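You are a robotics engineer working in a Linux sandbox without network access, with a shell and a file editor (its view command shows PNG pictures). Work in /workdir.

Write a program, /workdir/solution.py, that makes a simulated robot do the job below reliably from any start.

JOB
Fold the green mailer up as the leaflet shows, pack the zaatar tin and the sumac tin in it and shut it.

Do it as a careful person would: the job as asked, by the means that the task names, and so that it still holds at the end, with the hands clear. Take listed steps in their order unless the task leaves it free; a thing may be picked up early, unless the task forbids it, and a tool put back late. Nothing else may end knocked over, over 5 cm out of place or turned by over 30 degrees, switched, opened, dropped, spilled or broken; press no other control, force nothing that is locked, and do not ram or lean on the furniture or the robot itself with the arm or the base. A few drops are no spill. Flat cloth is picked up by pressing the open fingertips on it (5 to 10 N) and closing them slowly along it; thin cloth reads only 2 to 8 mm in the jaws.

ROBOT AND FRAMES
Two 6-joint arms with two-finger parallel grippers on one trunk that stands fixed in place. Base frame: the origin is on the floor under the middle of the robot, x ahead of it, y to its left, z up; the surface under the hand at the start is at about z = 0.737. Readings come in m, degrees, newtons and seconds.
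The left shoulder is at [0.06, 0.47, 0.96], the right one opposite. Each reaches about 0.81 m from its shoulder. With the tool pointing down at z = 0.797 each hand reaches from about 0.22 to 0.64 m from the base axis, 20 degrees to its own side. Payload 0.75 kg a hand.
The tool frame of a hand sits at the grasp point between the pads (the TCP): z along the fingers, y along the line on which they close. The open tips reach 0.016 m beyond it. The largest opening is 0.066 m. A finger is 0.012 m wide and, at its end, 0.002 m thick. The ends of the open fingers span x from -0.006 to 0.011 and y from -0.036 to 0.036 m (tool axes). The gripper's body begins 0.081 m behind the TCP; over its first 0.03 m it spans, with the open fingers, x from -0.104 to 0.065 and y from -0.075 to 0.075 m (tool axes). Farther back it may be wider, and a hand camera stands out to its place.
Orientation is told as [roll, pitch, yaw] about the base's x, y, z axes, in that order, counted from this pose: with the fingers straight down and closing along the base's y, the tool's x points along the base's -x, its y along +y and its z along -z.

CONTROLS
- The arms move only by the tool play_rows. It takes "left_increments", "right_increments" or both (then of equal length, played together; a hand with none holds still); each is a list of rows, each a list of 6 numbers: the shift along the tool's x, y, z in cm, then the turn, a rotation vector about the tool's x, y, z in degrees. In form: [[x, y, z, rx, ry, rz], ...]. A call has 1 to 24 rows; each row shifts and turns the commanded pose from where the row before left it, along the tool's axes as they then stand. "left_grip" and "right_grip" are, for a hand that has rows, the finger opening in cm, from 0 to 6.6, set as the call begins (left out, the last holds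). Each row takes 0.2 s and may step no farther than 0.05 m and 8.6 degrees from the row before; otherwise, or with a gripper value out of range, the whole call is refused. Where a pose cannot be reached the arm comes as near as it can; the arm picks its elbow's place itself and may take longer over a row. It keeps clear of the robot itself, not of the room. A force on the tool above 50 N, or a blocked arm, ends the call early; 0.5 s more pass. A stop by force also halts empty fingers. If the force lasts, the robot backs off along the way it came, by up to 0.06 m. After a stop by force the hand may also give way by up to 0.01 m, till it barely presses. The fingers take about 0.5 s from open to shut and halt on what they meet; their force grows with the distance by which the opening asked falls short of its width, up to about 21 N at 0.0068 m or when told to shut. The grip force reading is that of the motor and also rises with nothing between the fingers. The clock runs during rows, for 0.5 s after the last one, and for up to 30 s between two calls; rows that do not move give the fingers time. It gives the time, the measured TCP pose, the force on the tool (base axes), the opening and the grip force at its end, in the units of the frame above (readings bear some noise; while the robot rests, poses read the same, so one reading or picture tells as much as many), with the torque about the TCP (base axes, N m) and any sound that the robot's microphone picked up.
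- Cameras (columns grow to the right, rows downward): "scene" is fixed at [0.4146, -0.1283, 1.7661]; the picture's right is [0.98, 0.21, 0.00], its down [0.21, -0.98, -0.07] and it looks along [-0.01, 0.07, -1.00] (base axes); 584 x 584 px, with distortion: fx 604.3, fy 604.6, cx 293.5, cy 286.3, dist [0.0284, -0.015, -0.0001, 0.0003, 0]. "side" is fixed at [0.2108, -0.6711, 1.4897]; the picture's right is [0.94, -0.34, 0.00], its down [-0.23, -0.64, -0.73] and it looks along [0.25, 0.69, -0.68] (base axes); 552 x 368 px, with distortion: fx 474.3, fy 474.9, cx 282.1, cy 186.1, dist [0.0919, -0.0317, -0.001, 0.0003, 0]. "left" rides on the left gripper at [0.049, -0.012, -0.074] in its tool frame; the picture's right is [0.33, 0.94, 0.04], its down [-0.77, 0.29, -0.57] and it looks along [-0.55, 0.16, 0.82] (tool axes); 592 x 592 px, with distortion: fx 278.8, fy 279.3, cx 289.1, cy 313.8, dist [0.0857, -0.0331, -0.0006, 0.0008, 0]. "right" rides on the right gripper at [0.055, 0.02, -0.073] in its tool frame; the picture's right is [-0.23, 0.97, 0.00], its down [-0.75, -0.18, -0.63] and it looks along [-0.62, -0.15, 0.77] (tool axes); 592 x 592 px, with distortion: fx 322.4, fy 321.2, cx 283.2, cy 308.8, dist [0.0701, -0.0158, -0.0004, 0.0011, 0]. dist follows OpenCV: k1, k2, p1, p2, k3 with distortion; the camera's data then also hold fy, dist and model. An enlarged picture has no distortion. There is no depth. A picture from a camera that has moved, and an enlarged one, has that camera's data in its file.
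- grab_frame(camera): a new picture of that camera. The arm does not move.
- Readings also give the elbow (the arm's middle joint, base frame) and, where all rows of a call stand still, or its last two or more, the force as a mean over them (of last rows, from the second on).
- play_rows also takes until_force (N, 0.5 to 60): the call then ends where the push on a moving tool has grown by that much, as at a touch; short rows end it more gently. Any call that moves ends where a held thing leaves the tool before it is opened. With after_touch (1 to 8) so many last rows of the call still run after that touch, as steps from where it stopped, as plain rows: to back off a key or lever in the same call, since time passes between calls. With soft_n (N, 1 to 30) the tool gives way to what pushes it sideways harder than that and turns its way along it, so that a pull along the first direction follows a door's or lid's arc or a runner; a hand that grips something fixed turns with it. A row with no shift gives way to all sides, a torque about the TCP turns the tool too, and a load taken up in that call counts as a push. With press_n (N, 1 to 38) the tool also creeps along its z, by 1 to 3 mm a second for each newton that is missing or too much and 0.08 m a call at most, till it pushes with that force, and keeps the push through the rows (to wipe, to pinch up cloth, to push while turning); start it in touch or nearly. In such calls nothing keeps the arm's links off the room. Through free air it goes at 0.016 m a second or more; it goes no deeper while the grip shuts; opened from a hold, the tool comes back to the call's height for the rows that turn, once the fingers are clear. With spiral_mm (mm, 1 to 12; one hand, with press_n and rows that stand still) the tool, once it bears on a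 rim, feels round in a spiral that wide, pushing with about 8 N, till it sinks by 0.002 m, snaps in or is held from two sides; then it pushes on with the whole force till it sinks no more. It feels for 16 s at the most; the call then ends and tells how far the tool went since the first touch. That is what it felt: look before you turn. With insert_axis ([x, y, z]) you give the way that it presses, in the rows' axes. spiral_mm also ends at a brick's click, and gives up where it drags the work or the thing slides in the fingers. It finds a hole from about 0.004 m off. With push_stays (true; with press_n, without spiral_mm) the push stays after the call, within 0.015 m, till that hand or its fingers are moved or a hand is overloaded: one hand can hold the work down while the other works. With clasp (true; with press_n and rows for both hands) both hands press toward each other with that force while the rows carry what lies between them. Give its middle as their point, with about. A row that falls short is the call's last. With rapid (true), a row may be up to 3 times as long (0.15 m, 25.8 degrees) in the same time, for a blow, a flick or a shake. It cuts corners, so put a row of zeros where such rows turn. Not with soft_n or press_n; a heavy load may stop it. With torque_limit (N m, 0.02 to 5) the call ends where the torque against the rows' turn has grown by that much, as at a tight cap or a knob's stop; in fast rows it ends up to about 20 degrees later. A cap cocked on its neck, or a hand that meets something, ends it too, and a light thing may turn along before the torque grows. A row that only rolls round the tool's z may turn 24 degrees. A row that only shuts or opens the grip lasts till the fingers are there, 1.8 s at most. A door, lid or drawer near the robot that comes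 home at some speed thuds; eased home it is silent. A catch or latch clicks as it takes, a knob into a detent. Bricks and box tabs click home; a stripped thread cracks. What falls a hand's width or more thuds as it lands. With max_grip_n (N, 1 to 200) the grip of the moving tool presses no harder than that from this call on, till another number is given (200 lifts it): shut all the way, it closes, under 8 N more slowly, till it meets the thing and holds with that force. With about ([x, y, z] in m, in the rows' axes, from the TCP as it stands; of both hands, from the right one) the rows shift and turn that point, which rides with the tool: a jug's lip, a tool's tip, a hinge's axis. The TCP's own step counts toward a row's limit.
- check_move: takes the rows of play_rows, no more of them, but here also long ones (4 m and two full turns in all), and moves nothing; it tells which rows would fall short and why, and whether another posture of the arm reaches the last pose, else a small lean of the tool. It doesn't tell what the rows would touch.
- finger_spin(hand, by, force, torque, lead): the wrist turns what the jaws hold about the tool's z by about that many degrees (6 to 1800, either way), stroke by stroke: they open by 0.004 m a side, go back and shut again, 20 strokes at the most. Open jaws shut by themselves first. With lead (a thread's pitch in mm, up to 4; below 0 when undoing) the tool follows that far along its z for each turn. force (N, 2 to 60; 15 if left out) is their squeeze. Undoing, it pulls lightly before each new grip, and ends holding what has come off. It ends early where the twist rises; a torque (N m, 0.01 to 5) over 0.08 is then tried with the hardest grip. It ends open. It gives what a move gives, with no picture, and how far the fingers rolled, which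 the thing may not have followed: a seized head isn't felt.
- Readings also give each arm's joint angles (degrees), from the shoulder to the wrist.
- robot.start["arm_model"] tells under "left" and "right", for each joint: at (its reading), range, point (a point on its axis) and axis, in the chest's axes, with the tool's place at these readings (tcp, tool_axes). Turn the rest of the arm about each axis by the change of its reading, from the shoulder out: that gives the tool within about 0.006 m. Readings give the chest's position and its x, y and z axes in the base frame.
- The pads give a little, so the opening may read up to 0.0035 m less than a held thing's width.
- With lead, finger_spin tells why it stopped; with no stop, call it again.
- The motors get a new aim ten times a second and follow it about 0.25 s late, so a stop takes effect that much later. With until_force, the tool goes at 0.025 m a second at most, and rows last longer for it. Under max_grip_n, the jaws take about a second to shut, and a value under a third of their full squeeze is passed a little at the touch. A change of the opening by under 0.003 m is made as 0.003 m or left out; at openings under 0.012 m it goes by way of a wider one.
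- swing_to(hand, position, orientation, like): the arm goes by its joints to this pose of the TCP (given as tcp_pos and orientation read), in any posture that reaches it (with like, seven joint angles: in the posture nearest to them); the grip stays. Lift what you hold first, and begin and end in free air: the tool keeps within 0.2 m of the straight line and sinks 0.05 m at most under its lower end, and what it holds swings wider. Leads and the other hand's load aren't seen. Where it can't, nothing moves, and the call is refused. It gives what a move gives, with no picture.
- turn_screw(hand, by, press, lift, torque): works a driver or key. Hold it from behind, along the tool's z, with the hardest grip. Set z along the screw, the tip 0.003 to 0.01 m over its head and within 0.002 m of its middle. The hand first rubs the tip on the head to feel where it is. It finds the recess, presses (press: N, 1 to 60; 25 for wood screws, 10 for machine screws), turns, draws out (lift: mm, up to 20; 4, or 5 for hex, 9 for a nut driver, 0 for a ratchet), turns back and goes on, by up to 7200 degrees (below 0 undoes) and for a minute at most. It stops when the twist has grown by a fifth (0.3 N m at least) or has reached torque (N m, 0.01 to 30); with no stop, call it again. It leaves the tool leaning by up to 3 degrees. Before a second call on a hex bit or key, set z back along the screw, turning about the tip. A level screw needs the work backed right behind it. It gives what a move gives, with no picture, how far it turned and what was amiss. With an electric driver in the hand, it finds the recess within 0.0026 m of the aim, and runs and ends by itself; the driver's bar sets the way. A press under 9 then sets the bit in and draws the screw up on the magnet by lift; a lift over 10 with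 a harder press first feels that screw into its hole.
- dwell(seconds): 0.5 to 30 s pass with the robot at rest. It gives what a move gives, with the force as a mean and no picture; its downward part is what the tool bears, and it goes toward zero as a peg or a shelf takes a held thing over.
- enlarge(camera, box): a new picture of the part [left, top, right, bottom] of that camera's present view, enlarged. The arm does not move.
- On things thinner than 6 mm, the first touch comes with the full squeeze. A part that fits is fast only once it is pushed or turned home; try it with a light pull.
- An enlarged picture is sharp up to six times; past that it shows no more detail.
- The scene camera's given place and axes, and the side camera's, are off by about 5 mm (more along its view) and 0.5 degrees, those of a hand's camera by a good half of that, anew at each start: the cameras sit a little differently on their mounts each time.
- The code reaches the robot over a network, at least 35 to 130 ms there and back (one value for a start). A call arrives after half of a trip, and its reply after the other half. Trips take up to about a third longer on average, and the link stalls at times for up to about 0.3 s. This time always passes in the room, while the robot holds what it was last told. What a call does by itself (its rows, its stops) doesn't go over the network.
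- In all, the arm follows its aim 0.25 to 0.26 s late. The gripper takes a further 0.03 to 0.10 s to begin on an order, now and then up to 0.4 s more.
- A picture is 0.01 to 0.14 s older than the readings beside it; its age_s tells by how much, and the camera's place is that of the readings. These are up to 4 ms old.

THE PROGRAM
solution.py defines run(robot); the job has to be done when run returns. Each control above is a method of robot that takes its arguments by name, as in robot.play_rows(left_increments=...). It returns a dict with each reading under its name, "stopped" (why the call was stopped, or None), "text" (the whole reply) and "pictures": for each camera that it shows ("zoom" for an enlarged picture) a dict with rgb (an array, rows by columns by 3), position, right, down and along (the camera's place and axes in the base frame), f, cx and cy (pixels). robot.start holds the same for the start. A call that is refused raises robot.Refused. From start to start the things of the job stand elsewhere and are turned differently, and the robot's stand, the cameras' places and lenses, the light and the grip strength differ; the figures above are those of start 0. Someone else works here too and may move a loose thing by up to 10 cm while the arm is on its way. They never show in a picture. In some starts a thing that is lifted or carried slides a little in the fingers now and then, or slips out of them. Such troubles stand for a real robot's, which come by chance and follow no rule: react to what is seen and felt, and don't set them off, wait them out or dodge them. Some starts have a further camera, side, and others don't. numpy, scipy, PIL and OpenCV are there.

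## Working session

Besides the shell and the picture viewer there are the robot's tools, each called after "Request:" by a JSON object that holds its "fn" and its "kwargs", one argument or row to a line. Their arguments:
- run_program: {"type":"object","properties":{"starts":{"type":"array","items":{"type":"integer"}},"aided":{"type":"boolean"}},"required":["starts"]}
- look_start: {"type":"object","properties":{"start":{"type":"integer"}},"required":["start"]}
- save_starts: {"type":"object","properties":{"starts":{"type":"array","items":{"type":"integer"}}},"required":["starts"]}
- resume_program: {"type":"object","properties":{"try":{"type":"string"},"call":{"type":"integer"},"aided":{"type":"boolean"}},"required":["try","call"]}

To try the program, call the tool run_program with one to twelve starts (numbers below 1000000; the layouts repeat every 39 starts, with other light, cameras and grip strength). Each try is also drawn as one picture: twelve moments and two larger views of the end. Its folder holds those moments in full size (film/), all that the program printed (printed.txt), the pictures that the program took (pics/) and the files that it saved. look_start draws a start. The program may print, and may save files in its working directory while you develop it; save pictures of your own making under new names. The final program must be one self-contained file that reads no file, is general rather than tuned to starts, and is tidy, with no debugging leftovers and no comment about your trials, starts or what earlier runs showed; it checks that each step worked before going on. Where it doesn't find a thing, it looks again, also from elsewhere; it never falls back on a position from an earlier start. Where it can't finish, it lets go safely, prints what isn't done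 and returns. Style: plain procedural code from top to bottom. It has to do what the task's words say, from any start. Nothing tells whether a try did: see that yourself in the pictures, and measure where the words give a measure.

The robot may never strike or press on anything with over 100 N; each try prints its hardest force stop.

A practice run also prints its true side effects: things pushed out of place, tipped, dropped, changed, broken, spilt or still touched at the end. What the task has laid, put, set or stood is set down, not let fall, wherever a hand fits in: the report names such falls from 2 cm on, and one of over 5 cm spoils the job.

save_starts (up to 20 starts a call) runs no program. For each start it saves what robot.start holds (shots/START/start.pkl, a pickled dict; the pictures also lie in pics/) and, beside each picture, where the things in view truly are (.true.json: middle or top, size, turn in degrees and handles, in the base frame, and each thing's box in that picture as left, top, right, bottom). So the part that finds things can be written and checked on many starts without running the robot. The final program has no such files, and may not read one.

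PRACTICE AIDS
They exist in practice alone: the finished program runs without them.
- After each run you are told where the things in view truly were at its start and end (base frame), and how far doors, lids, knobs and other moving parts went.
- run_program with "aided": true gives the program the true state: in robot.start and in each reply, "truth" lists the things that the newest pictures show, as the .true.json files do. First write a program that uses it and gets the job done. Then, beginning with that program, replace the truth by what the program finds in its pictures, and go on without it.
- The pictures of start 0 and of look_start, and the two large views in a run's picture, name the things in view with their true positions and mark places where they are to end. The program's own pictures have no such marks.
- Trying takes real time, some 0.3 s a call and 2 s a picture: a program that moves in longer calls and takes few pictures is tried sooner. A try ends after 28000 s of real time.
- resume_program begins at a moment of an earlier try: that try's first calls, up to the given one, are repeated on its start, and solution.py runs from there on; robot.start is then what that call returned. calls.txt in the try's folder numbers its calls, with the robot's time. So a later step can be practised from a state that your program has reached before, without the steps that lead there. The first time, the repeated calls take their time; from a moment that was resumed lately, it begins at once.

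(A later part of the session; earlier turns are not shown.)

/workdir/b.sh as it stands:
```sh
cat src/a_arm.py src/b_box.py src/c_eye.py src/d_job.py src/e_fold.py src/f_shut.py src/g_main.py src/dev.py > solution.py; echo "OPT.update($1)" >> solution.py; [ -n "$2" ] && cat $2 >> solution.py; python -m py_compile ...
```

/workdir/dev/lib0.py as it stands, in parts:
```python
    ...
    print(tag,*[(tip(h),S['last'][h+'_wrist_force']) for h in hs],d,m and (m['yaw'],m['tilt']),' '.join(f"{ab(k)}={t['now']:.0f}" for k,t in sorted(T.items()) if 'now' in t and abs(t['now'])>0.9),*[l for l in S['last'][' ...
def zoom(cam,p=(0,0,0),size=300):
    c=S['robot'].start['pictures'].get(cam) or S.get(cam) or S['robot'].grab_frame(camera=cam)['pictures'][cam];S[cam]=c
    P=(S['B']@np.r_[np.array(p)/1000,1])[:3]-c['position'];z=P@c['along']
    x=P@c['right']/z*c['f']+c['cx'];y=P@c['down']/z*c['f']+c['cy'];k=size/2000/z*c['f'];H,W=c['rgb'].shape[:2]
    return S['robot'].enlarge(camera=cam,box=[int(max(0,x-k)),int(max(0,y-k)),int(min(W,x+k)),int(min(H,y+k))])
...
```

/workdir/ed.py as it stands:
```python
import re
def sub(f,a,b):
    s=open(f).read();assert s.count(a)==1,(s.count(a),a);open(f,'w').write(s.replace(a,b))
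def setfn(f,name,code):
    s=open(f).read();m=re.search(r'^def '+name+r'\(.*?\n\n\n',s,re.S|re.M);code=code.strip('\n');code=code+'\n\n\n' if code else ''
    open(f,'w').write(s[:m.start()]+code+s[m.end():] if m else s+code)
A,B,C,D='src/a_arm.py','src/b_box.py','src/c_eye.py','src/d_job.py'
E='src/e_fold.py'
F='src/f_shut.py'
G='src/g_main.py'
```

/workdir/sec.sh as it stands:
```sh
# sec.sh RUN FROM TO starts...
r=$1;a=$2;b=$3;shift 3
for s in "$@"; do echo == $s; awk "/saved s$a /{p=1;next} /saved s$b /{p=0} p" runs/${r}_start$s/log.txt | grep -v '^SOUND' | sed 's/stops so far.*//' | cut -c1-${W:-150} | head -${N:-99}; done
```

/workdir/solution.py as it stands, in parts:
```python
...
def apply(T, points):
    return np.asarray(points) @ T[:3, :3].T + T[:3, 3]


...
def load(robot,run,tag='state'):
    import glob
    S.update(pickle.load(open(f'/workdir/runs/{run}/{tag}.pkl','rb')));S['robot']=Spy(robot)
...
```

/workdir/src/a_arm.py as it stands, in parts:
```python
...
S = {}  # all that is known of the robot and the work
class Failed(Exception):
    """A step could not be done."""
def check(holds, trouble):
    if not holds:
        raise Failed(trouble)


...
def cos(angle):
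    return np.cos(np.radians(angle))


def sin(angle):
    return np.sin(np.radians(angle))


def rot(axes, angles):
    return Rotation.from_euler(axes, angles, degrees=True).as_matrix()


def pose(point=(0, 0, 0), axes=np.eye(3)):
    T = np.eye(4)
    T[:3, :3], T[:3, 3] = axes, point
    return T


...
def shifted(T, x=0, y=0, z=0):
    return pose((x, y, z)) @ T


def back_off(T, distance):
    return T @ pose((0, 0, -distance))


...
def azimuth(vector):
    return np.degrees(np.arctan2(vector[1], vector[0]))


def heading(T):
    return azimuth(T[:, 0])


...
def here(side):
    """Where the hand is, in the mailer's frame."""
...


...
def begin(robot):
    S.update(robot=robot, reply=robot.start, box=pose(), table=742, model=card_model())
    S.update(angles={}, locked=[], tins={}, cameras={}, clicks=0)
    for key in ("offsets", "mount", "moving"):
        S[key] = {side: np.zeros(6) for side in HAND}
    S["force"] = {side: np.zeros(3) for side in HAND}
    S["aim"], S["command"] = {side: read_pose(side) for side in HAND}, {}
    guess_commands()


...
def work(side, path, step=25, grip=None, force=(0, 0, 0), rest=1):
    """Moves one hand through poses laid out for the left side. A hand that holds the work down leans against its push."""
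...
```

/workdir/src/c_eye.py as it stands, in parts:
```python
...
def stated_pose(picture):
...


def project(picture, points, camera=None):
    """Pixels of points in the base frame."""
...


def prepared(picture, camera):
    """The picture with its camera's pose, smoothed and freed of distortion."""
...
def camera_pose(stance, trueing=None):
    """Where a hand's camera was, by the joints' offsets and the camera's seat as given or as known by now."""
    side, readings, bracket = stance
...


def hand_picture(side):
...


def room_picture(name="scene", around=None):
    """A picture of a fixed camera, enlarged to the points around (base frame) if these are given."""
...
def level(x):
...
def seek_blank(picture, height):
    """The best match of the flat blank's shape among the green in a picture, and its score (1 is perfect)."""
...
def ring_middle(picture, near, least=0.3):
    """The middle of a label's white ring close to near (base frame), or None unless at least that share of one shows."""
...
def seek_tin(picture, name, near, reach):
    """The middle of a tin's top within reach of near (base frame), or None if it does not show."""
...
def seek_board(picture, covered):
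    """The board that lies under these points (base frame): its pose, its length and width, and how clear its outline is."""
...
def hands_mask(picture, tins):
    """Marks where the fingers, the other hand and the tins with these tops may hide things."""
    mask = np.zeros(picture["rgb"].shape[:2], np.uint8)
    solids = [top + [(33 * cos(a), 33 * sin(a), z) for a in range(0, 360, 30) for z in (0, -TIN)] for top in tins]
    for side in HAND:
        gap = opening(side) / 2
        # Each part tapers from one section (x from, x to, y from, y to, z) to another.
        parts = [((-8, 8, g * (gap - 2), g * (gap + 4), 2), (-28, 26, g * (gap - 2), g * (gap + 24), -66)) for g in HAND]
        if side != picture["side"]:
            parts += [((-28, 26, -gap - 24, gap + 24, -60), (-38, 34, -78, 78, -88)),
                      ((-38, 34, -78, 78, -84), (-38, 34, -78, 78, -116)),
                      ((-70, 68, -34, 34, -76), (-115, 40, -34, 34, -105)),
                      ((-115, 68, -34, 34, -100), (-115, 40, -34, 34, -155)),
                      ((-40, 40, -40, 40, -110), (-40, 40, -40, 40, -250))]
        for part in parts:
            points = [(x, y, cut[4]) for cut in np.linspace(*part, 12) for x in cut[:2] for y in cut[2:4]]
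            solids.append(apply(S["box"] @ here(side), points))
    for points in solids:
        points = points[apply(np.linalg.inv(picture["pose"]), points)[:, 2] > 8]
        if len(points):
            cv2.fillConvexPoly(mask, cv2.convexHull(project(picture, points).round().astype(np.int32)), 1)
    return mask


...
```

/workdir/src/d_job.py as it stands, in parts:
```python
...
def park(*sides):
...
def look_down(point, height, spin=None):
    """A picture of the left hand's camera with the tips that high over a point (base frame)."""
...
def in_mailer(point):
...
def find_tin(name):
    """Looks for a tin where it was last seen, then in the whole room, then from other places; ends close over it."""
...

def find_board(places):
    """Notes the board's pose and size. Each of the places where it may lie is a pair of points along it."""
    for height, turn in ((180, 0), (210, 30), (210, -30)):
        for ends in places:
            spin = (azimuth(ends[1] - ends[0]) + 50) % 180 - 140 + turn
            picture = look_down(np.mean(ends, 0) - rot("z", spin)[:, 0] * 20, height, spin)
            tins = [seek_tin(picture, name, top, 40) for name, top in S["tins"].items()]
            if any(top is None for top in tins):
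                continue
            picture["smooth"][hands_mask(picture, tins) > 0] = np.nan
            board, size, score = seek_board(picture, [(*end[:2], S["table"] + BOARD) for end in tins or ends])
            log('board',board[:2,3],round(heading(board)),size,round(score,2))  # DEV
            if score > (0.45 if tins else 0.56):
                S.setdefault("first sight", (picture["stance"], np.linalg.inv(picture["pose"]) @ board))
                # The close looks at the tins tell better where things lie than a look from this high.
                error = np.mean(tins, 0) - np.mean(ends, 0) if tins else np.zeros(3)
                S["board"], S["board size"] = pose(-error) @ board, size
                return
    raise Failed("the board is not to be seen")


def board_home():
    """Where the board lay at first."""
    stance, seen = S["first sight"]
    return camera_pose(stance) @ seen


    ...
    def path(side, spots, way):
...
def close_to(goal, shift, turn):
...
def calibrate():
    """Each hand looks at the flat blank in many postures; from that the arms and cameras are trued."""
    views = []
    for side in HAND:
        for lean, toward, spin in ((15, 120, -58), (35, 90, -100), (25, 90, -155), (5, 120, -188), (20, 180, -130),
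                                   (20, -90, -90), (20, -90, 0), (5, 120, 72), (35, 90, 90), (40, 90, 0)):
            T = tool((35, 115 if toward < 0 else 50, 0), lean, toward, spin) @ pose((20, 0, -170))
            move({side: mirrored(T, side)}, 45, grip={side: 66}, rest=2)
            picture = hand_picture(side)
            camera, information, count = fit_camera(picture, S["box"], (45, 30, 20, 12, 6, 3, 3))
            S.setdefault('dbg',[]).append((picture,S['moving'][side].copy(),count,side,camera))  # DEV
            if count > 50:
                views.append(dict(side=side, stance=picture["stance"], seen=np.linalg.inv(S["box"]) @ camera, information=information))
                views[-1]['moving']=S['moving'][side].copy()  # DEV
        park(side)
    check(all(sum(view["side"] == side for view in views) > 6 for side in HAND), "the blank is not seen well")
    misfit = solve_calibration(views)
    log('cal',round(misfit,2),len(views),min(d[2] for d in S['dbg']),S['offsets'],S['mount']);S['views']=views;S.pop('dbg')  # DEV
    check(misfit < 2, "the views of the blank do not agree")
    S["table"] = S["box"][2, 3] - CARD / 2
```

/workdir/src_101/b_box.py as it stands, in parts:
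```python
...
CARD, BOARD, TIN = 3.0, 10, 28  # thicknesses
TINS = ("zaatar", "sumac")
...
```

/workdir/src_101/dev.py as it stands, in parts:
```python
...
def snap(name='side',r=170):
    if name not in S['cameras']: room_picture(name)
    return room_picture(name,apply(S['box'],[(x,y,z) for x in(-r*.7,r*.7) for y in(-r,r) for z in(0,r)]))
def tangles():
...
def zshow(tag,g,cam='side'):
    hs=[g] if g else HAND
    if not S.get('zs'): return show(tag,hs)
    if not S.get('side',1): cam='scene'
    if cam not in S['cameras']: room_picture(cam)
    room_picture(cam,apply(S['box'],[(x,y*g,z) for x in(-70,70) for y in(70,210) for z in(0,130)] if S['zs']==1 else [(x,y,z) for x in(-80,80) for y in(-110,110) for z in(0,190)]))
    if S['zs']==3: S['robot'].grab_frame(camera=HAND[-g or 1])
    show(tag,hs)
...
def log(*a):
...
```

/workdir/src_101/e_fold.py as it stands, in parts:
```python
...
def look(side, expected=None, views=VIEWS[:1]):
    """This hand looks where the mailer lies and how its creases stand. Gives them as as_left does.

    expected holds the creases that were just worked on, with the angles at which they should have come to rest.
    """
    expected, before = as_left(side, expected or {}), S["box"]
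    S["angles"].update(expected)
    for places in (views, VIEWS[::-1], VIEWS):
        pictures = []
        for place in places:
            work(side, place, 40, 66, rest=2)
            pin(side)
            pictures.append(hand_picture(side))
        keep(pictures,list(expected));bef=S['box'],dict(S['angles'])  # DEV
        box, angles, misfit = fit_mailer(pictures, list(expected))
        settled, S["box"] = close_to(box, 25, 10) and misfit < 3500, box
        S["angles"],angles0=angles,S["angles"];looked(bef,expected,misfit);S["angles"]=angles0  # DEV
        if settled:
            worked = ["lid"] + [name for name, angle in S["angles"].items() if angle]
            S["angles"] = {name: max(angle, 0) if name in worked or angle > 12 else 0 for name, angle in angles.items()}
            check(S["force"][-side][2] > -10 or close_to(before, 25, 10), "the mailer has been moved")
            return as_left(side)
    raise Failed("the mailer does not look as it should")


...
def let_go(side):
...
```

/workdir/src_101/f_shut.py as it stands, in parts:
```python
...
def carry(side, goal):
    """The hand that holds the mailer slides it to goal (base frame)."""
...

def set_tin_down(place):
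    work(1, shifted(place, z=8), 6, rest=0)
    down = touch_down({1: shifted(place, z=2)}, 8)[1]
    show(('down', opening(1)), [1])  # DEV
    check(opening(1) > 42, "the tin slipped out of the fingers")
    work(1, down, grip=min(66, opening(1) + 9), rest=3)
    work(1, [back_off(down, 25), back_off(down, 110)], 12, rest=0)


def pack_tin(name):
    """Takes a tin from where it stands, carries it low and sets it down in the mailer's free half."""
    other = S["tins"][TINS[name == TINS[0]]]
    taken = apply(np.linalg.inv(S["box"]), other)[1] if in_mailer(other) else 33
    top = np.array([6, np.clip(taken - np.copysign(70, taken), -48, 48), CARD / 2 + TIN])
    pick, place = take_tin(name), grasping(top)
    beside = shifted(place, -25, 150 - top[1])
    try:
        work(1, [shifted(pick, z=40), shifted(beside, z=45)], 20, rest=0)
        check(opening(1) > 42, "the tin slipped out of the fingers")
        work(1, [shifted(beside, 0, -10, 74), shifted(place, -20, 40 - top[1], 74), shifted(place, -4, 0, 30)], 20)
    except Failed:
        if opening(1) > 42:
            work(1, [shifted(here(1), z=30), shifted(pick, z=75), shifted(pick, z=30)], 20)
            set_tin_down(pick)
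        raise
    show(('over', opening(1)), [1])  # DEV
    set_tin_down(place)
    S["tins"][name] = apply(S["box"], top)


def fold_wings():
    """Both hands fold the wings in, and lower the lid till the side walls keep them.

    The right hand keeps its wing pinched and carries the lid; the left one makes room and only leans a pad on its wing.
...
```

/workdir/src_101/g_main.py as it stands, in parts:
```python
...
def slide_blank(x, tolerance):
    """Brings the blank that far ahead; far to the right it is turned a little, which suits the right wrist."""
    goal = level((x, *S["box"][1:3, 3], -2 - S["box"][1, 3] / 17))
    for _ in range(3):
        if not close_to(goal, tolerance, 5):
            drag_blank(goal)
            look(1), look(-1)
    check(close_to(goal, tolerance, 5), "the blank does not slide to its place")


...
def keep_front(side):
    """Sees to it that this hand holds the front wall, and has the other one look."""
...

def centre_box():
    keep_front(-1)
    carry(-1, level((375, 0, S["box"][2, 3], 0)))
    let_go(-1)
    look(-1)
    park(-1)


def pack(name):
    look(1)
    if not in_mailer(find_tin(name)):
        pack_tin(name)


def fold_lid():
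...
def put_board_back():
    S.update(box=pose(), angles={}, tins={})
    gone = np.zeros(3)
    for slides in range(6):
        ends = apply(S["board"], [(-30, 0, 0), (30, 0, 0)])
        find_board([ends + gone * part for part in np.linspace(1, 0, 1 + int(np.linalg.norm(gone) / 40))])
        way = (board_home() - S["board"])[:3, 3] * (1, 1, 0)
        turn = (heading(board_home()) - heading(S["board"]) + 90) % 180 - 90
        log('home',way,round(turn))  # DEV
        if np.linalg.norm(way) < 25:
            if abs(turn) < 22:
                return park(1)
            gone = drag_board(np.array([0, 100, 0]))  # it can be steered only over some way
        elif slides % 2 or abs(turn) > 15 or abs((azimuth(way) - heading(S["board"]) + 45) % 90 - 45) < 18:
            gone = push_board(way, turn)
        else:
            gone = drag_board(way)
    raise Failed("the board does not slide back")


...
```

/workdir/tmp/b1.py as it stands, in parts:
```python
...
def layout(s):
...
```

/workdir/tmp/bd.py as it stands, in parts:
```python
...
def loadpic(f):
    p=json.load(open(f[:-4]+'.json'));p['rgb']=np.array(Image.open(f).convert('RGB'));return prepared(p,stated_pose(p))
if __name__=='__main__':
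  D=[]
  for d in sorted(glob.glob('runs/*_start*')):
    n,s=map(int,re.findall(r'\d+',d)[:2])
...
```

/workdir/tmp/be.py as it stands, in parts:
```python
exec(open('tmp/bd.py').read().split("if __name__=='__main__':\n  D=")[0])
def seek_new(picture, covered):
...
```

```bash
cd /workdir && sh b.sh "stop=3" && python - <<'EOF'
import pickle,glob
exec(open('solution.py').read())
o=[]
for f in sorted(glob.glob('runs/*/s12.pkl')):
    if f[5:8] not in('085','090','094','102'): continue
    st=pickle.load(open(f,'rb'));o.append((min(apply(np.linalg.inv(st['box']),t)[1] for t in st['tins'].values()),f[5:-8].replace('_start','/'),[apply(np.linalg.inv(st['box']),t)[:2].round().astype(int).tolist() for t in st['tins'].values()]))
print(len(o));print(*[f'{b} {c}'.replace(', ',',') for a,b,c in sorted(o)[:14]],sep=' | ')
EOF
grep -l "has been moved" runs/*/log.txt | tr '\n' ' '; cat src/fake.py; cat tmp/k2.py
```

```text
33
094/34 [[-100,242],[16,239]] | 102/72 [[-31,328],[-20,239]] | 094/18 [[-69,245],[-10,305]] | 085/2 [[-90,260],[6,246]] | 094/12 [[9,246],[-90,267]] | 085/4 [[83,253],[3,322]] | 094/26 [[-54,272],[25,255]] | 094/1 [[-25,283],[-94,256]] | 094/32 [[-24,309],[-86,257]] | 102/75 [[-92,258],[-2,266]] | 085/31 [[53,258],[-47,327]] | 090/6 [[-61,259],[54,295]] | 094/29 [[0,290],[-88,259]] | 094/37 [[-73,259],[12,273]]
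exec(open('src/dry.py').read())
for f in ('e_fold','f_shut'): exec(open(f'src/{f}.py').read())
import inspect
S.update(aim={},gaps={1:66,-1:66},angles={},skip=(),log=[],lim=8)
for g in HAND: S['aim'][g]=mirrored(tool((330,380,960),0,0,-30),g)
here=aimed;S['force']={g:np.zeros(3) for g in HAND};S['adrift']=set();S['offsets']={g:np.zeros(6) for g in HAND}
def show(*a,**k): pass
def opening(g): return max(S['gaps'][g],3)
def move(paths,step=25,grip=None,force=None,rest=1,**o):
    paths={g:S['box']@np.reshape(p,(-1,4,4)) for g,p in paths.items()};S['gaps'].update(grip or {});W={}
    for i in range(max(map(len,paths.values()))):
        ways={g:difference(S['aim'][g],paths[g][i]) for g in paths};A=dict(S['aim'])
        n=1+int(max(max(np.linalg.norm(w[:3])/15,np.linalg.norm(w[3:])/10) for w in ways.values()))
        for k in range(1,n+1):
            for g in paths:
                S['aim'][g]=between(g,A[g],paths[g][i],k/n);q=inverse(g,S['aim'][g])
                if not in_reach(g,S['aim'][g]) or q[1]>66 or q[4]<14: W['.LR'[g]+('near' if in_reach(g,S['aim'][g]) else 'REACH')]=(0,q.round().astype(int).tolist(),i)
            for key,v in clear({g:aimed(g) for g in HAND},S['gaps'],S['angles'],30,S['skip']).items():
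                if (key[0] in ['.LR'[g] for g in paths] or 'hand' in key) and v[0]<(30 if key[2:] in('hand','plat') else S['lim']) and v[0]<W.get(key,(99,))[0]: W[key]=v+(i,)
    S['log'].append(({g:aimed(g) for g in HAND},dict(S['gaps']),dict(S['angles'])))
    fr=[f for f in inspect.stack()[1:] if f.function not in('work','<module>')]
    if W and str(W)!=S.get('lw'): print(len(S['log'])-1,fr[0].function if fr else '',*[f'{k}={v}'.replace(' ','').replace("'",'') for k,v in W.items()])
    S['lw']=str(W)
def touch_down(poses,n): move(poses);return poses
def pics(idx,az=-150,el=25,out='tmp/m.png'):
    ims=[draw(*S['log'][i],az,el,320,.75) for i in idx];ims+=[ims[0]*0]*(-len(ims)%4 if len(ims)>4 else 0)
    cv2.imwrite(out,np.vstack([np.hstack(ims[i:i+4]) for i in range(0,len(ims),4)]))
exec(open('src/fake.py').read());zshow=show
for bx in ((375,0,743,0),(340,-25,743,9),(400,20,743,-9)):
    print(bx)
    S['box']=level(bx);S['locked']=['x'];S['lim']=8
    S['angles']={**{k:90 for k in PANELS},'bottom':0,'lid':52,'tuck':0}
    S['aim'][1]=S['box']@on_lid(52);S['gaps'][1]=0;S['aim'][-1]=S['box']@mirrored(VIEWS[0],-1)
    for V in LID_VIEWS: work(-1,V,grip=66)
    S['skip']=['tuck','lid'];bend_tuck();S['skip']=()
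    S['angles'].update(lid=77,tuck=39)
    for g in HAND:
        for V in LID_VIEWS: work(g,V,grip=66)
    raise_lid()
```

```bash
cd /workdir && cat > tmp/bs.py <<'EOF'
exec(open('tmp/bd.py').read().split("if __name__=='__main__':\n  D=")[0])
R=[];seen=set();par=int(sys.argv[1])
for d in sorted(glob.glob('runs/*_start*'))[::-1]:
    n,s=map(int,re.findall(r'\d+',d)[:2])
    if n not in(76,78,80,85,90,94,102) or s in seen or s%2!=par: continue
    seen.add(s);T=layout(s%39);z=742
    fs=[f for f in sorted(glob.glob(d+'/pics/*_scene.png'),key=lambda f:int(os.path.basename(f).split('_')[0])) if 0<int(os.path.basename(f).split('_')[0])<260]
    b=[t for n,t in T.items() if 'board' in n]
    if not b or any(n+' tin' not in T for n in TINS): continue
    b=b[0];sz=np.array(b['size'][:2])*1000;h=b['yaw']+90*(sz[1]>sz[0]);sz=np.sort(sz)[::-1]
    tt=np.array([T[n+' tin']['centre'] for n in TINS])*1000
    for f in (fs[0],fs[-1]):
        p=loadpic(f);tins=[seek_tin(p,nm,np.array([380,150,z+TIN+BOARD]),300) for nm in TINS];nm=f[5:].replace('pics/','')[:-10]
        if any(t is None for t in tins): print(nm,'no tins');continue
        mask=np.zeros(p['rgb'].shape[:2],np.uint8)
        for c in tins: cv2.fillConvexPoly(mask,cv2.convexHull(project(p,c+[(33*cos(a),33*sin(a),z) for a in range(0,360,30) for z in (0,-TIN)]).round().astype(np.int32)),1)
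        p['smooth'][mask>0]=np.nan
        F0=level((*tt.mean(0),azimuth(tt[1]-tt[0])));F1=level((*np.mean(tins,0),azimuth(tins[1]-tins[0])))
        B,size,score=seek_board(p,[(*t[:2],z+BOARD) for t in tins])
        e=apply(np.linalg.inv(F1),B[:3,3])[:2]-apply(np.linalg.inv(F0),np.array(b['centre'])*1000)[:2]
        eh=((heading(B)-heading(F1))-(h-heading(F0))+90)%180-90
        R.append((*e,eh,*(size-sz),score))
        if abs(e).max()>9 or abs(eh)>5 or score<0.6: print(nm,e,round(eh),size-sz,round(score,2))
R=np.array(R);print(len(R),np.median(R,0),np.percentile(abs(R),90,0),np.percentile(R[:,-1],[0,5,50])*100)
EOF
python tmp/bs.py 0 > tmp/o1.txt & python tmp/bs.py 1 > tmp/o2.txt; wait; cat tmp/o1.txt tmp/o2.txt; grep -n 'S\["mount"\]\|room_picture' src/[a-g]_*.py | cut -c1-140; sh sec.sh 102 13 14 50
```

```text
102_start72/167 no tins
102_start56/139 [ 6.1 -6. ] 7 [-7. -1.] 1.1
102_start50/152 [2.4 0.2] 5 [13.  7.] 1.0
085_start28/185 [ 4.3 10. ] 0 [ -3. -18.] 0.69
085_start22/148 no tins
085_start2/005 no tins
085_start2/080 no tins
078_start24/078 [10.6 -6.2] -2 [9. 7.] 0.99
36 [ 0.  -0.4  0.2 -2.   1.   1.1] [3.5 4.4 2.1 7.  8.  1.1] [ 69.2  89.6 106.4]
094_start29/181 [-10.4  21.8] -19 [-4.  2.] 1.04
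085_start31/141 no tins
080_start17/005 [12.3 -1.6] 0 [-26.  -2.] 0.82
078_start33/163 no tins
40 [-0.4  0.8 -0.1 -1.   1.   1. ] [2.3 4.1 1.4 5.1 9.1 1.1] [ 77.3  81.9 104. ]
src/c_eye.py:31:    offsets, mount = (S["offsets"][side], S["mount"][side]) if trueing is None else trueing
src/c_eye.py:42:def room_picture(name="scene", around=None):
src/c_eye.py:51:    return prepared(picture, S["mount"].get(name, pose()) @ stated_pose(picture))
src/c_eye.py:189:        S["offsets"][side], S["mount"][side] = own.reshape(2, 6)
src/d_job.py:44:            found = seek_tin(room_picture(place), name, tin_top(380, 150), 300)
src/d_job.py:185:            box, score = seek_blank(room_picture(name), S["table"] + CARD / 2)
== 50
L37 ERR[-1.6  3.6  0.2]t0 [-2, -9, 2] 49
tin sumac 60 [-0.5  0.5  0. ]
above Le[1,-2,0]F[1,-3,3] box[-5,2,0,0,0]
at Le[1,-2,1]F[1,-1,3] 
('grip', 55.599999999999994) Le[1,-1,0]F[6,-4,0] 
STOP Le[-3,-112,40]F[2,-2,0] Re[0,0,0]F[1,1,0]  stopped in row 11 (left hand): the held thing left the tool; the commanded pose is now the measured on
FAIL t 955.6 the tin slipped out of the fingers pack:1715 pack_tin:1446
L38 ERR[-2.   3.4  0.3]t0 70
L39 [-1, 5, 0] 47
L40 ERR[-1.6  3.6  0.3]t0 [1, -5, 0] 56
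tin sumac 60 [0. 1. 0.]
above Le[1,-1,1]F[1,-1,3] 
at Le[0,-1,1]F[1,-2,2] 
('grip', 55.199999999999996) Le[0,0,0]F[0,-1,3] 
('over', 55.199999999999996) Le[0,0,0]F[-5,8,1] 
('down', 55.199999999999996) Le[0,0,0]F[6,-9,1] box[-6,4,0,0,0]
```

```bash
cd /workdir && cat > tmp/e.py <<'EOF'
from ed import *
setfn(C,'room_picture','''def room_picture(name="scene"):
    picture = S["robot"].grab_frame(camera=name)["pictures"][name]
    return prepared(picture, S["mount"].get(name, pose()) @ stated_pose(picture))''')
sub(A,'tins={}, cameras={}, clicks=0','tins={}, clicks=0')
s=open('src/dev.py').read()
s=s.replace("    if name not in S['cameras']: room_picture(name)\n    return room_picture(name,","    return zoom(name,").replace("    if cam not in S['cameras']: room_picture(cam)\n    room_picture(cam,","    zoom(cam,")
s+='''def zoom(name,around):
    C=S.setdefault('cameras',{})
    if name not in C: C[name]=S["robot"].grab_frame(camera=name)["pictures"][name]
    whole=C[name];pixels=np.clip(project(whole, around, stated_pose(whole)), 0, whole["rgb"].shape[1::-1])
    return S["robot"].enlarge(camera=name, box=[int(v) for v in (*pixels.min(0), *pixels.max(0))])
'''
open('src/dev.py','w').write(s)
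sub(C,'if side != picture["side"]:','if side != picture.get("side"):')
setfn(D,'find_board','''def board_pictures(places):
    """Pictures of these places, one after the other: from the room, then from the left hand."""
    park(1)
    yield room_picture()
    for (height, turn), ends in product(((180, 0), (210, 30), (210, -30)), places):
        spin = (azimuth(ends[1] - ends[0]) + 50) % 180 - 140 + turn
        yield look_down(np.mean(ends, 0) - rot("z", spin)[:, 0] * 20, height, spin)


def find_board(places):
    """Notes the board's pose and size. Each of the places where it may lie is a pair of points along it."""
    for picture in board_pictures(places):
        tins = [seek_tin(picture, name, top, 40) for name, top in S["tins"].items()]
        if any(top is None for top in tins):
            continue
        picture["smooth"][hands_mask(picture, tins) > 0] = np.nan
        found = [seek_board(picture, [(*end[:2], S["table"] + BOARD) for end in tins or ends]) for ends in places]
        board, size, score = max(found, key=lambda fit: fit[2])
        log('board',picture.get('side',0),board[:2,3],round(heading(board)),size,round(score,2))  # DEV
        if score > (0.45 if tins and "side" in picture else 0.6):
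            S.setdefault("first sight", (picture.get("stance"), picture["pose"], board))
            # The close looks at the tins tell better where things lie for the arm than a look from this high.
            error = np.mean(tins, 0) - np.mean(places[0], 0) if tins else np.zeros(3)
            S["board"], S["board size"] = pose(-error) @ board, size
            return
    raise Failed("the board is not to be seen")''')
setfn(D,'board_home','''def board_home():
    """Where the board lay at first, by what has since been learnt of the camera that saw it."""
    stance, camera, board = S["first sight"]
    return (camera_pose(stance) @ np.linalg.inv(camera) if stance else S["mount"].get("scene", pose())) @ board''')
sub(D,'''    S["table"] = S["box"][2, 3] - CARD / 2
''','''    S["table"] = S["box"][2, 3] - CARD / 2
    seen, score = seek_blank(room_picture(), S["box"][2, 3])
    if score > 0.5:
        S["mount"]["scene"] = S["box"] @ np.linalg.inv(seen)
''')
sub(G,'''    gone = np.zeros(3)
''','''    gone = (board_home() - S["board"])[:3, 3]
''')
sub(G,'np.linspace(1, 0, 1 + int(','np.linspace(0, 1, 2 + int(')
sub(F,'''    beside = shifted(place, -25, 150 - top[1])
    try:
        work(1, [shifted(pick, z=40), shifted(beside, z=45)], 20, rest=0)
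''','''    beside = shifted(place, -25, 150 - top[1])
    past_wing = [shifted(pick, z=40), shifted(beside, 0, np.clip(pick[1, 3] - 150, 0, 110), 45)]
    try:
        work(1, past_wing + [shifted(beside, z=45)], 20, rest=0)
''')
sub(F,'''[shifted(here(1), z=30), shifted(pick, z=75), shifted(pick, z=30)]''','''[shifted(T, z=30) for T in (here(1), *past_wing[::-1], pick)]''')
sub(F,'''    set_tin_down(place)
    S["tins"][name] = apply(S["box"], top)
''','''    S["tins"][name] = apply(S["box"], top)
    set_tin_down(place)
    seen = ring_middle(hand_picture(1), S["tins"][name])
    log('set', None if seen is None else seen - S["tins"][name])  # DEV
    check(seen is not None, f"the {name} tin does not stand where it was set down")
''')
sub(F,'''back_off(down, 110)], 12, rest=0)''','''back_off(down, 110)], 12, rest=2)''')
setfn(G,'centre_box','''def centre_box():
    keep_front(-1)
    carry(-1, level((375, 0, S["box"][2, 3], 0)))
    let_go(-1)
    look(-1)
    park(-1)


def keep_centred():
    """The left hand looks at the box; if it has strayed while its lid is open, it is brought back."""
    if look(1)["lid"] < 30 and not close_to(level((375, 0, 0, 0)), 50, 14):
        centre_box()
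        look(1)''')
setfn(G,'pack','''def pack(name):
    keep_centred()
    if not in_mailer(find_tin(name)):
        pack_tin(name)
        look(1)
        check(in_mailer(S["tins"][name]), f"the {name} tin stands beside the mailer")''')
sub(G,'''    look(-1)
    lid = look(1)["lid"]
''','''    keep_centred()
    lid = look(-1)["lid"]
''')
EOF
PYTHONPATH=. python tmp/e.py && sh b.sh "stop=3" && sed -n '/^def fold_wings/,$p' src/f_shut.py; grep -n "^VIEWS\|^LID_VIEWS" src/*.py; grep -h -A1 "saved s1[34]" runs/102*/log.txt | grep -o '\[[-0-9, ]*\] [0-9]*$' | tr '\n' ' '
```

```text
def fold_wings():
    """Both hands fold the wings in, and lower the lid till the side walls keep them.

    The right hand keeps its wing pinched and carries the lid; the left one makes room and only leans a pad on its wing.
    """
    name, angles = ("wing", 1), dict(S["angles"])

    def at(side, wing, lid=0, rise=None, gap=CARD):
        hinge, slant = crease(name, {**angles, "lid": lid}), -62 if side > 0 else -78
        return mirrored(pad(hinge, wing, (28, -82, -CARD / 2), rise or wing, slant, gap) @ pose((6, 0, 0)), side)

    def leaning(lid):
        return shifted(at(1, 98, rise=42, gap=22), *(at(1, 98, lid) - at(1, 98))[:3, 3])

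    start = {side: angles["wing", side] for side in HAND}
    for distances, step, grip, rest in (((90, 35), 35, 38, 0), ((0,), 8, 38, 1), ((0,), 8, 0, 4)):
        move({side: [back_off(at(side, start[side], angles["lid"]), d) for d in distances] for side in HAND},
             step, dict.fromkeys(HAND, grip), rest=rest)
    zshow(('pinch', opening(1), opening(-1)), 0)  # DEV
    check(min(map(opening, HAND)) > 0.8, "the fingers missed a wing")
    for left, right in ((45, 35), (102, 35), (58, 58), (46, 98)):
        goal = {1: left, -1: right}
        move({side: [at(side, a) for a in np.linspace(start[side], goal[side], 7)[1:]] for side in HAND},
             force=dict.fromkeys(HAND, (0, 0, -4)), rest=0)
        start = goal
    zshow((left, right), 0)  # DEV
    move({1: leaning(0), -1: at(-1, 98)}, 6, {1: 22}, {1: (0, -3, -1), -1: (0, 0, -8)})
    zshow('fork', 0)  # DEV
    lids = np.linspace(0, 36, 9)
    move({1: [leaning(lid) for lid in lids], -1: [at(-1, 98, lid) for lid in lids]}, 6, force={1: (0, -3, -1), -1: (-1, 0, -9)})
    zshow(36, 0)  # DEV
    work(1, [shifted(leaning(36), y=8), shifted(back_off(leaning(36), 20), y=25), shifted(on_lid(50), 0, 110, 40)], 15, rest=0)
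    last = at(-1, 90, 50)
    move({-1: [at(-1, 92, 43), last]}, 6, force={-1: (0, 0, -6)}, rest=0)
    work(1, [shifted(on_lid(50), 10, 0, 30), on_lid(48)], 15, 0, rest=0)
    work(1, on_lid(50), force=(-1, 0, -4))
    move({-1: last}, grip={-1: 16}, rest=2)
    zshow('open', 0)  # DEV
    move({-1: [back_off(last, 26), shifted(back_off(last, 26), y=-45), shifted(last, 0, -100, 60)]}, 12, rest=0)
    work(1, [on_lid(lid) for lid in (56, 62, 68)], 8, force=(0, 0, -7))
    zshow('down', 1)  # DEV
    work(1, [on_lid(lid) for lid in (62, 56, 52)], 8, force=(0, 0, -2))


def on_lid(lid):
    return tool(apply(panel("lid", {"back": 90, "lid": lid}), (70, 35, -CARD)), 20, 90, 90)


def bend_tuck():
    """While the left hand bears on the lid, the right one takes the tuck flap by its side and twists it round its crease."""
    angles = dict(S["angles"])

    def at(tuck):
        return pinching("tuck", tuck, (32, 65), 80, -1, angles)

    def twist_through(tucks, shares):
        move({1: [on_lid(52)] * len(tucks), -1: [mirrored(at(tuck), -1) for tuck in tucks]},
             force={1: [(0, 0, -2 - 4 * share) for share in shares], -1: [(0, 0, 4 * share) for share in shares]})

    work(-1, [back_off(at(angles["tuck"]), distance) for distance in (80, 30)], 35, 26, rest=0)
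    pinch(-1, at(angles["tuck"]))
    twist_through(np.linspace(angles["tuck"], 104, 12), np.minimum(np.arange(12) / 2, 1))
    zshow('twisted', 0)  # DEV
    twist_through(np.linspace(104, 52, 6), np.linspace(1, 0, 6))
    work(-1, at(52), grip=40, rest=3)
    work(-1, [back_off(at(52), 40), shifted(back_off(at(52), 70), z=50)], 15, rest=0)


def press_lid():
    """The left fingertips press the lid so low that the wings' friction keeps it half shut, and leave it."""
    work(1, [on_lid(lid) for lid in (58, 64, 70, 76)], 8, force=(0, 0, -8))
    zshow('deep', 1)  # DEV
    work(1, [on_lid(lid) for lid in (70, 64, 58, 52)], 8, force=(0, 0, -2), rest=0)
    work(1, [shifted(on_lid(52), 5, 0, 20), shifted(on_lid(52), 20, 80, 60)], 15, rest=0)


def raise_lid():
    """Lifts a lid that is too low for its tuck flap to pass the front wall. The left hand bears on the side wall."""
    def hook(lid, below):
        return level_fingers(apply(panel("tuck", {**S["angles"], "lid": lid}), (24, 62, 0)) - (0, 0, 17 + below))

    holding, under = level_fingers((-35, 88, 58)), shifted(hook(S["angles"]["lid"], 12), -4)
    work(1, [shifted(holding, y=60, z=70), shifted(holding, y=25, z=10), shifted(holding, z=8)], 15, 0)
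    touch_down({1: holding}, 12)
    work(-1, [shifted(under, 0, 90, 80), shifted(under, y=45)], 35, 0, rest=0)
    work(-1, [under] + [hook(lid, 0) for lid in np.linspace(S["angles"]["lid"], 48, 6)], 8)
    zshow('raised', 0)  # DEV
    work(-1, [shifted(hook(48, 25), -8), shifted(hook(48, 25), -8, 50), shifted(hook(48, 0), 0, 90, 30)], 12, rest=0)
    work(1, [shifted(holding, z=8), shifted(holding, y=25, z=12), shifted(holding, y=60, z=70)], 15, rest=0)


def shut_lid():
    """The right hand backs the mailer. One left finger leads the tuck flap inside the front wall, the other presses the lid."""
    angles, gap = dict(S["angles"]), 45
    backing = tool((63, 16, 46), 56, 68, -112)

    def astride(lid, tuck):
        return pad(crease("tuck", {**angles, "lid": lid}), tuck, (34, -6, -CARD / 2), -33, 14, -gap)

    def follow(path, newtons, down):
        push = np.array([(-cos(lid + tuck), 0, -sin(lid + tuck)) for lid, tuck in path]) * np.reshape(newtons, (-1, 1))
        move({1: [astride(*both) for both in path], -1: [mirrored(backing, -1)] * len(path)}, 4,
             force={1: push - (0, 0, down), -1: push * (-0.8, 0, 0)})

    start, bent = (angles["lid"], angles["tuck"]), (55, 120)
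    work(-1, [shifted(backing, 10, 60, 90), shifted(backing, 10, 0, 30)], 35, 0, rest=0)
    work(-1, [shifted(backing, 10), backing], 8)
    work(1, [shifted(astride(*start), 0, 60, 50), shifted(astride(*start), z=20)], 35, gap, rest=0)
    zshow('backed', 0)  # DEV
    follow(np.linspace(start, bent, 12), np.minimum(np.arange(12) * 0.7, 5), 0)
    zshow('bent', 0)  # DEV
    follow(np.linspace(bent, (72, 114), 4)[1:], 4, 6)
    zshow('low', 0)  # DEV
    follow([(72, 114)], 4, 6 + np.clip((here(1) - aimed(1))[2, 3], 0, 8))
    zshow('in', 0)  # DEV

    def pressing(lid):
        point = apply(panel("lid", {**angles, "lid": lid}), (80, -6, -CARD / 2))
        return pad(pose(point), 0, (0, 0, 0), np.interp(lid, (72, 78, 90), (118, 92, 84)), 14, gap)

    move({1: [pressing(lid) for lid in (74, 78, 84, 90)], -1: [mirrored(backing, -1)] * 4}, 3, force={1: (0, 0, -8)})
    work(1, pressing(90), force=(0, 0, -18))
    zshow('home', 1)  # DEV
    work(-1, [shifted(backing, 10), shifted(backing, 10, 0, 30), shifted(backing, 10, 90, 80)], 20, rest=0)
    lift_off([1], 100)


src/e_fold.py:9:VIEWS = [tool((-25, 140, 150), 5, -60, -60), tool((-50, 175, 135), 30, 130, -35)]
src/e_fold.py:10:LID_VIEWS = [tool((-70, 150, 125), 62, 90, 0), tool((-70, 120, 185), 30, 90, -60)]
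[-1, -4, 1] 55 [-1, 4, -1] 76 [-7, -8, 5] 64 [-48, -74, -2] 4251 [-4, -7, 3] 70 [-1, 3, -1] 33 [-2, -7, 2] 39 [-1, 5, -2] 39 [-3, -6, 2] 50 [-4, 9, -2] 38 [-2, -9, 2] 49 [-2, 10, -2] 40 [-2, -6, 2] 85 [-1, 12, -3] 72 [-3, -4, 2] 77 [-1, 5, -2] 34 [-2, -8, 2] 40 [-4, 14, -3] 50 [-2, -7, 3] 49 [-4, 11, -3] 56 
```

```bash
cd /workdir && cat > tmp/e.py <<'EOF'
from ed import *
setfn(G,'keep_centred','''def keep_centred():
    """Brings back a box that has strayed, as long as its lid is open."""
    if S["angles"]["lid"] < 30 and not close_to(level((375, 0, 0, 0)), 50, 14):
        centre_box()''')
setfn(G,'pack','''def pack(name):
    keep_centred()
    look(1)
    if not in_mailer(find_tin(name)):
        pack_tin(name)
    look(1)
    check(in_mailer(S["tins"][name]), f"the {name} tin stands beside the mailer")
    S["packed"][name] = apply(np.linalg.inv(S["box"]), S["tins"][name])''')
sub(G,'''    lid = look(-1)["lid"]
''','''    look(-1)
    lid = look(1)["lid"]
''')
sub(A,'tins={}, clicks=0','tins={}, packed={}, clicks=0')
sub(E,'''            check(S["force"][-side][2] > -10''','''            S["tins"].update({name: apply(box, top) for name, top in S["packed"].items()})
            check(S["force"][-side][2] > -10''')
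EOF
PYTHONPATH=. python tmp/e.py && sh b.sh "stop=1,run='102_start19',first=13,last=15,talk=1"; python tmp/dryall.py -35 2>&1 | tail -12
```

```text
Traceback (most recent call last):
  File "/workdir/tmp/dryall.py", line 39, in <module>
    for y in map(int,sys.argv[1:]): go(y)
                                    ~~^^^
  File "/workdir/tmp/dryall.py", line 31, in go
    for _,f,*a in STEPS[2:17]: f(*a)
                               ~^^^^
  File "<string>", line 141, in pack
TypeError: list indices must be integers or slices, not str
```

Request:
{"fn": "resume_program", "kwargs": {
  "try": "102_start19",
  "call": 827,
  "aided": true
}}

```text
start 19: the program ran to its end; ended at 1103 s after 148 calls; force stops 0; side effects: tin board was pushed out of place; picture: runs/106_start19/film.png
truly, at the start (base frame, m): green mailer middle [0.377, -0.246, 0.743], turned -88.0 degrees; zaatar tin middle [0.357, 0.044, 0.766], turned 69.0 degrees; green mailer inside top [0.381, -0.246, 0.745], turned -88.0 degrees; sumac tin middle [0.46, 0.023, 0.766], turned 129.0 degrees; green mailer right outer wall middle [0.381, -0.367, 0.743], turned to -0.0 degrees (shut 90.0, open 0.0); green mailer right wall top middle [0.382, -0.398, 0.743], turned to 0.0 degrees (shut 90.0, open 0.0); green mailer right inner wall middle [0.384, -0.428, 0.743], turned to 0.0 degrees (shut 90.0, open 0.0); green mailer right back ear middle [0.466, -0.359, 0.743], turned to 0.0 degrees (shut 90.0, open 0.0); green mailer right front ear middle [0.296, -0.365, 0.743], turned to -0.0 degrees (shut 90.0, open 0.0); green mailer back wall middle [0.464, -0.243, 0.743], turned to -0.0 degrees (shut 90.0, open 0.0); green mailer right lid wing middle [0.554, -0.342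, 0.743], turned to 0.0 degrees (shut 90.0, open 0.0); green mailer left inner wall middle [0.37, -0.064, 0.743], turned to 0.0 degrees (shut 90.0, open 0.0); green mailer front wall middle [0.291, -0.249, 0.743], turned to 0.0 degrees (shut 90.0, open 0.0); green mailer left wall top middle [0.372, -0.094, 0.743], turned to 0.0 degrees (shut 90.0, open 0.0); green mailer left front ear middle [0.288, -0.133, 0.743], turned to -0.0 degrees (shut 90.0, open 0.0); narrow beech board middle [0.433, 0.036, 0.747], turned -88.0 degrees
truly, at the end (base frame, m): green mailer middle [0.373, -0.008, 0.743], turned -91.0 degrees; zaatar tin middle [0.379, -0.045, 0.759], turned 6.0 degrees; green mailer inside top [0.377, -0.008, 0.745], turned -91.0 degrees; green mailer right wall top middle [0.371, -0.098, 0.798], turned to 92.9 degrees (shut 90.0, open 0.0); green mailer right back ear middle [0.404, -0.099, 0.769], turned to 89.5 degrees (shut 90.0, open 0.0); green mailer right lid wing middle [0.371, -0.09, 0.776], turned to 88.8 degrees (shut 90.0, open 0.0); green mailer right outer wall middle [0.371, -0.101, 0.771], turned to 89.5 degrees (shut 90.0, open 0.0); green mailer right inner wall middle [0.371, -0.094, 0.771], turned to 86.4 degrees (shut 90.0, open 0.0); green mailer back wall middle [0.431, -0.009, 0.771], turned to 91.3 degrees (shut 90.0, open 0.0); green mailer left wall top middle [0.374, 0.082, 0.799], turned to 80.5 degrees (shut 90.0, open 0.0); green mailer lid middle [0.373, -0.008, 0.796], turned to 91.0 degrees (shut 90.0, open 0.0); green mailer left front ear middle [0.341, 0.083, 0.77], turned to 89.5 degrees (shut 90.0, open 0.0); green mailer left lid wing middle [0.374, 0.075, 0.776], turned to 88.9 degrees (shut 90.0, open 0.0);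 green mailer left inner wall middle [0.374, 0.079, 0.772], turned to 98.6 degrees (shut 90.0, open 0.0); green mailer left outer wall middle [0.374, 0.086, 0.771], turned to 89.6 degrees (shut 90.0, open 0.0); green mailer front wall middle [0.313, -0.007, 0.771], turned to 89.1 degrees (shut 90.0, open 0.0)
truly, parts that move: green mailer right outer wall turns from 90 (shut) to 0 (open) degrees: -0 at the start, -0 to 89.5 on the way, 89.5 at the end; green mailer right wall top turns from 90 (shut) to 0 (open) degrees: 0 at the start, 0 to 92.9 on the way, 92.9 at the end; green mailer right inner wall turns from 90 (shut) to 0 (open) degrees: 0 at the start, 0 to 86.4 on the way, 86.4 at the end; green mailer right back ear turns from 90 (shut) to 0 (open) degrees: 0 at the start, 0 to 89.5 on the way, 89.5 at the end; green mailer right front ear turns from 90 (shut) to 0 (open) degrees: -0 at the start, -0 to -0 on the way, -0 at the end; green mailer back wall turns from 90 (shut) to 0 (open) degrees: -0 at the start, -0 to 91.4 on the way, 91.3 at the end; green mailer right lid wing turns from 90 (shut) to 0 (open) degrees: 0 at the start, 0 to 100.8 on the way, 88.8 at the end; green mailer left inner wall turns from 90 (shut) to 0 (open) degrees: 0 at the start, 0 to 98.7 on the way, 98.6 at the end
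L37 topL=90/80 innerL=90/99 innerR=90/86 ERR[-2.6  2.6 -0.3]t0 [-7, -8, 5] 65
tin sumac 60 [0.  0.5 0. ]
above Le[1,-1,-1]F[0,1,2] box[-2,3,0,0,0]
at Le[0,-2,-2]F[1,-1,2] box[-2,1,0,0,0]
('grip', 54.699999999999996) Le[0,-2,-1]F[5,-4,-3] 
('over', 54.699999999999996) Le[1,-3,1]F[-2,3,1] 
('down', 54.699999999999996) Le[-4,-1,-1]F[2,-4,-1] box[-3,3,0,-1,0]
set [-6.  -0.5  0. ]
L38 topL=90/80 innerL=90/99 innerR=90/86 ERR[-2.6  3.1 -0.7]t0 [-3, 4, -2] 68
saved s14 t 959.8
L39 topL=90/80 innerL=90/99 innerR=90/86 [-1, 5, -1] 34
L40 topL=90/80 innerL=90/99 innerR=90/86 ERR[-2.4  2.6 -0.4]t0 [1, -4, 0] 81
('pinch', 2.0, 2.0) Le[1,-2,1]F[7,-5,0] Re[-1,-1,0]F[-4,-4,-1] box[-1,3,0,0,0] wingR=0
(46, 98) Le[0,-1,-1]F[6,-6,1] Re[-5,3,-3]F[-6,-7,3] box[2,1,0,1,0] lid=1 wingL=45 wingR=97
fork Le[-1,-2,0]F[-4,9,-1] Re[-4,2,-2]F[-5,-5,9] box[0,-1,1,3,0] wingL=98 wingR=101
36 Le[-2,-4,1]F[1,2,4] Re[-5,-4,-8]F[3,3,8] box[1,-4,0,1,0] lid=37 wingL=92 wingR=99
open Le[-1,-1,-1]F[6,-5,0] Re[-1,-2,-2]F[0,0,-5] box[2,-5,0,-1,0] back=91 lid=51 wingL=88 wingR=88
down Le[0,0,-3]F[3,-2,7]  lid=69
L41 lid=55 topL=90/80 innerL=90/99 wingL=82/88 innerR=90/86 wingR=108/88 ERR[-1.4 -2.8  0.1]t0 [3, -3, -2] 79
twisted Le[2,1,-5]F[-4,5,2] Re[-4,1,0]F[-4,-2,4] box[6,-1,4,0,3] lid=56 tuck=96
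deep Le[1,1,-4]F[2,-3,6] box[2,-3,0,0,0] lid=77 tuck=49 wingL=88
L42 lid=57 tuck=47 topL=90/80 innerL=90/99 wingL=82/88 innerR=90/86 wingR=108/88 ERR[-2.3 -3.6 -0. ]t0 [3, 2, 0] 73
L43 lid=57 tuck=48 topL=90/80 innerL=90/99 wingL=83/88 innerR=90/86 wingR=108/88 ERR[-3.   3.1 -0.7]t0 [1, -7, 1] 105
saved s15 t 1066.4
backed Le[-1,-3,2]F[-3,7,0] Re[0,0,-2]F[10,7,-6] box[-3,3,0,0,0] lid=56
bent Le[1,-5,5]F[-8,6,3] Re[0,-4,-1]F[8,3,-6] box[2,2,0,-1,0] lid=52 tuck=117 wingL=88
low Le[1,0,-3]F[-2,-1,4] Re[1,-3,-1]F[-4,-5,5] box[3,4,0,-2,0] lid=72 tuck=110
in Le[1,0,-4]F[0,-8,-3] Re[1,-3,-2]F[6,1,4] 
home Le[2,1,-3]F[3,-8,7] box[2,5,0,-2,0] front=89 lid=91 tuck=89 wingL=89 wingR=89
L44 lid=91 tuck=88? topL=90/80 innerL=90/99 wingL=89 innerR=90/86 wingR=88 ERR[-2.3  3.1 -0.9]t0 [4, 1, -2] 77
```

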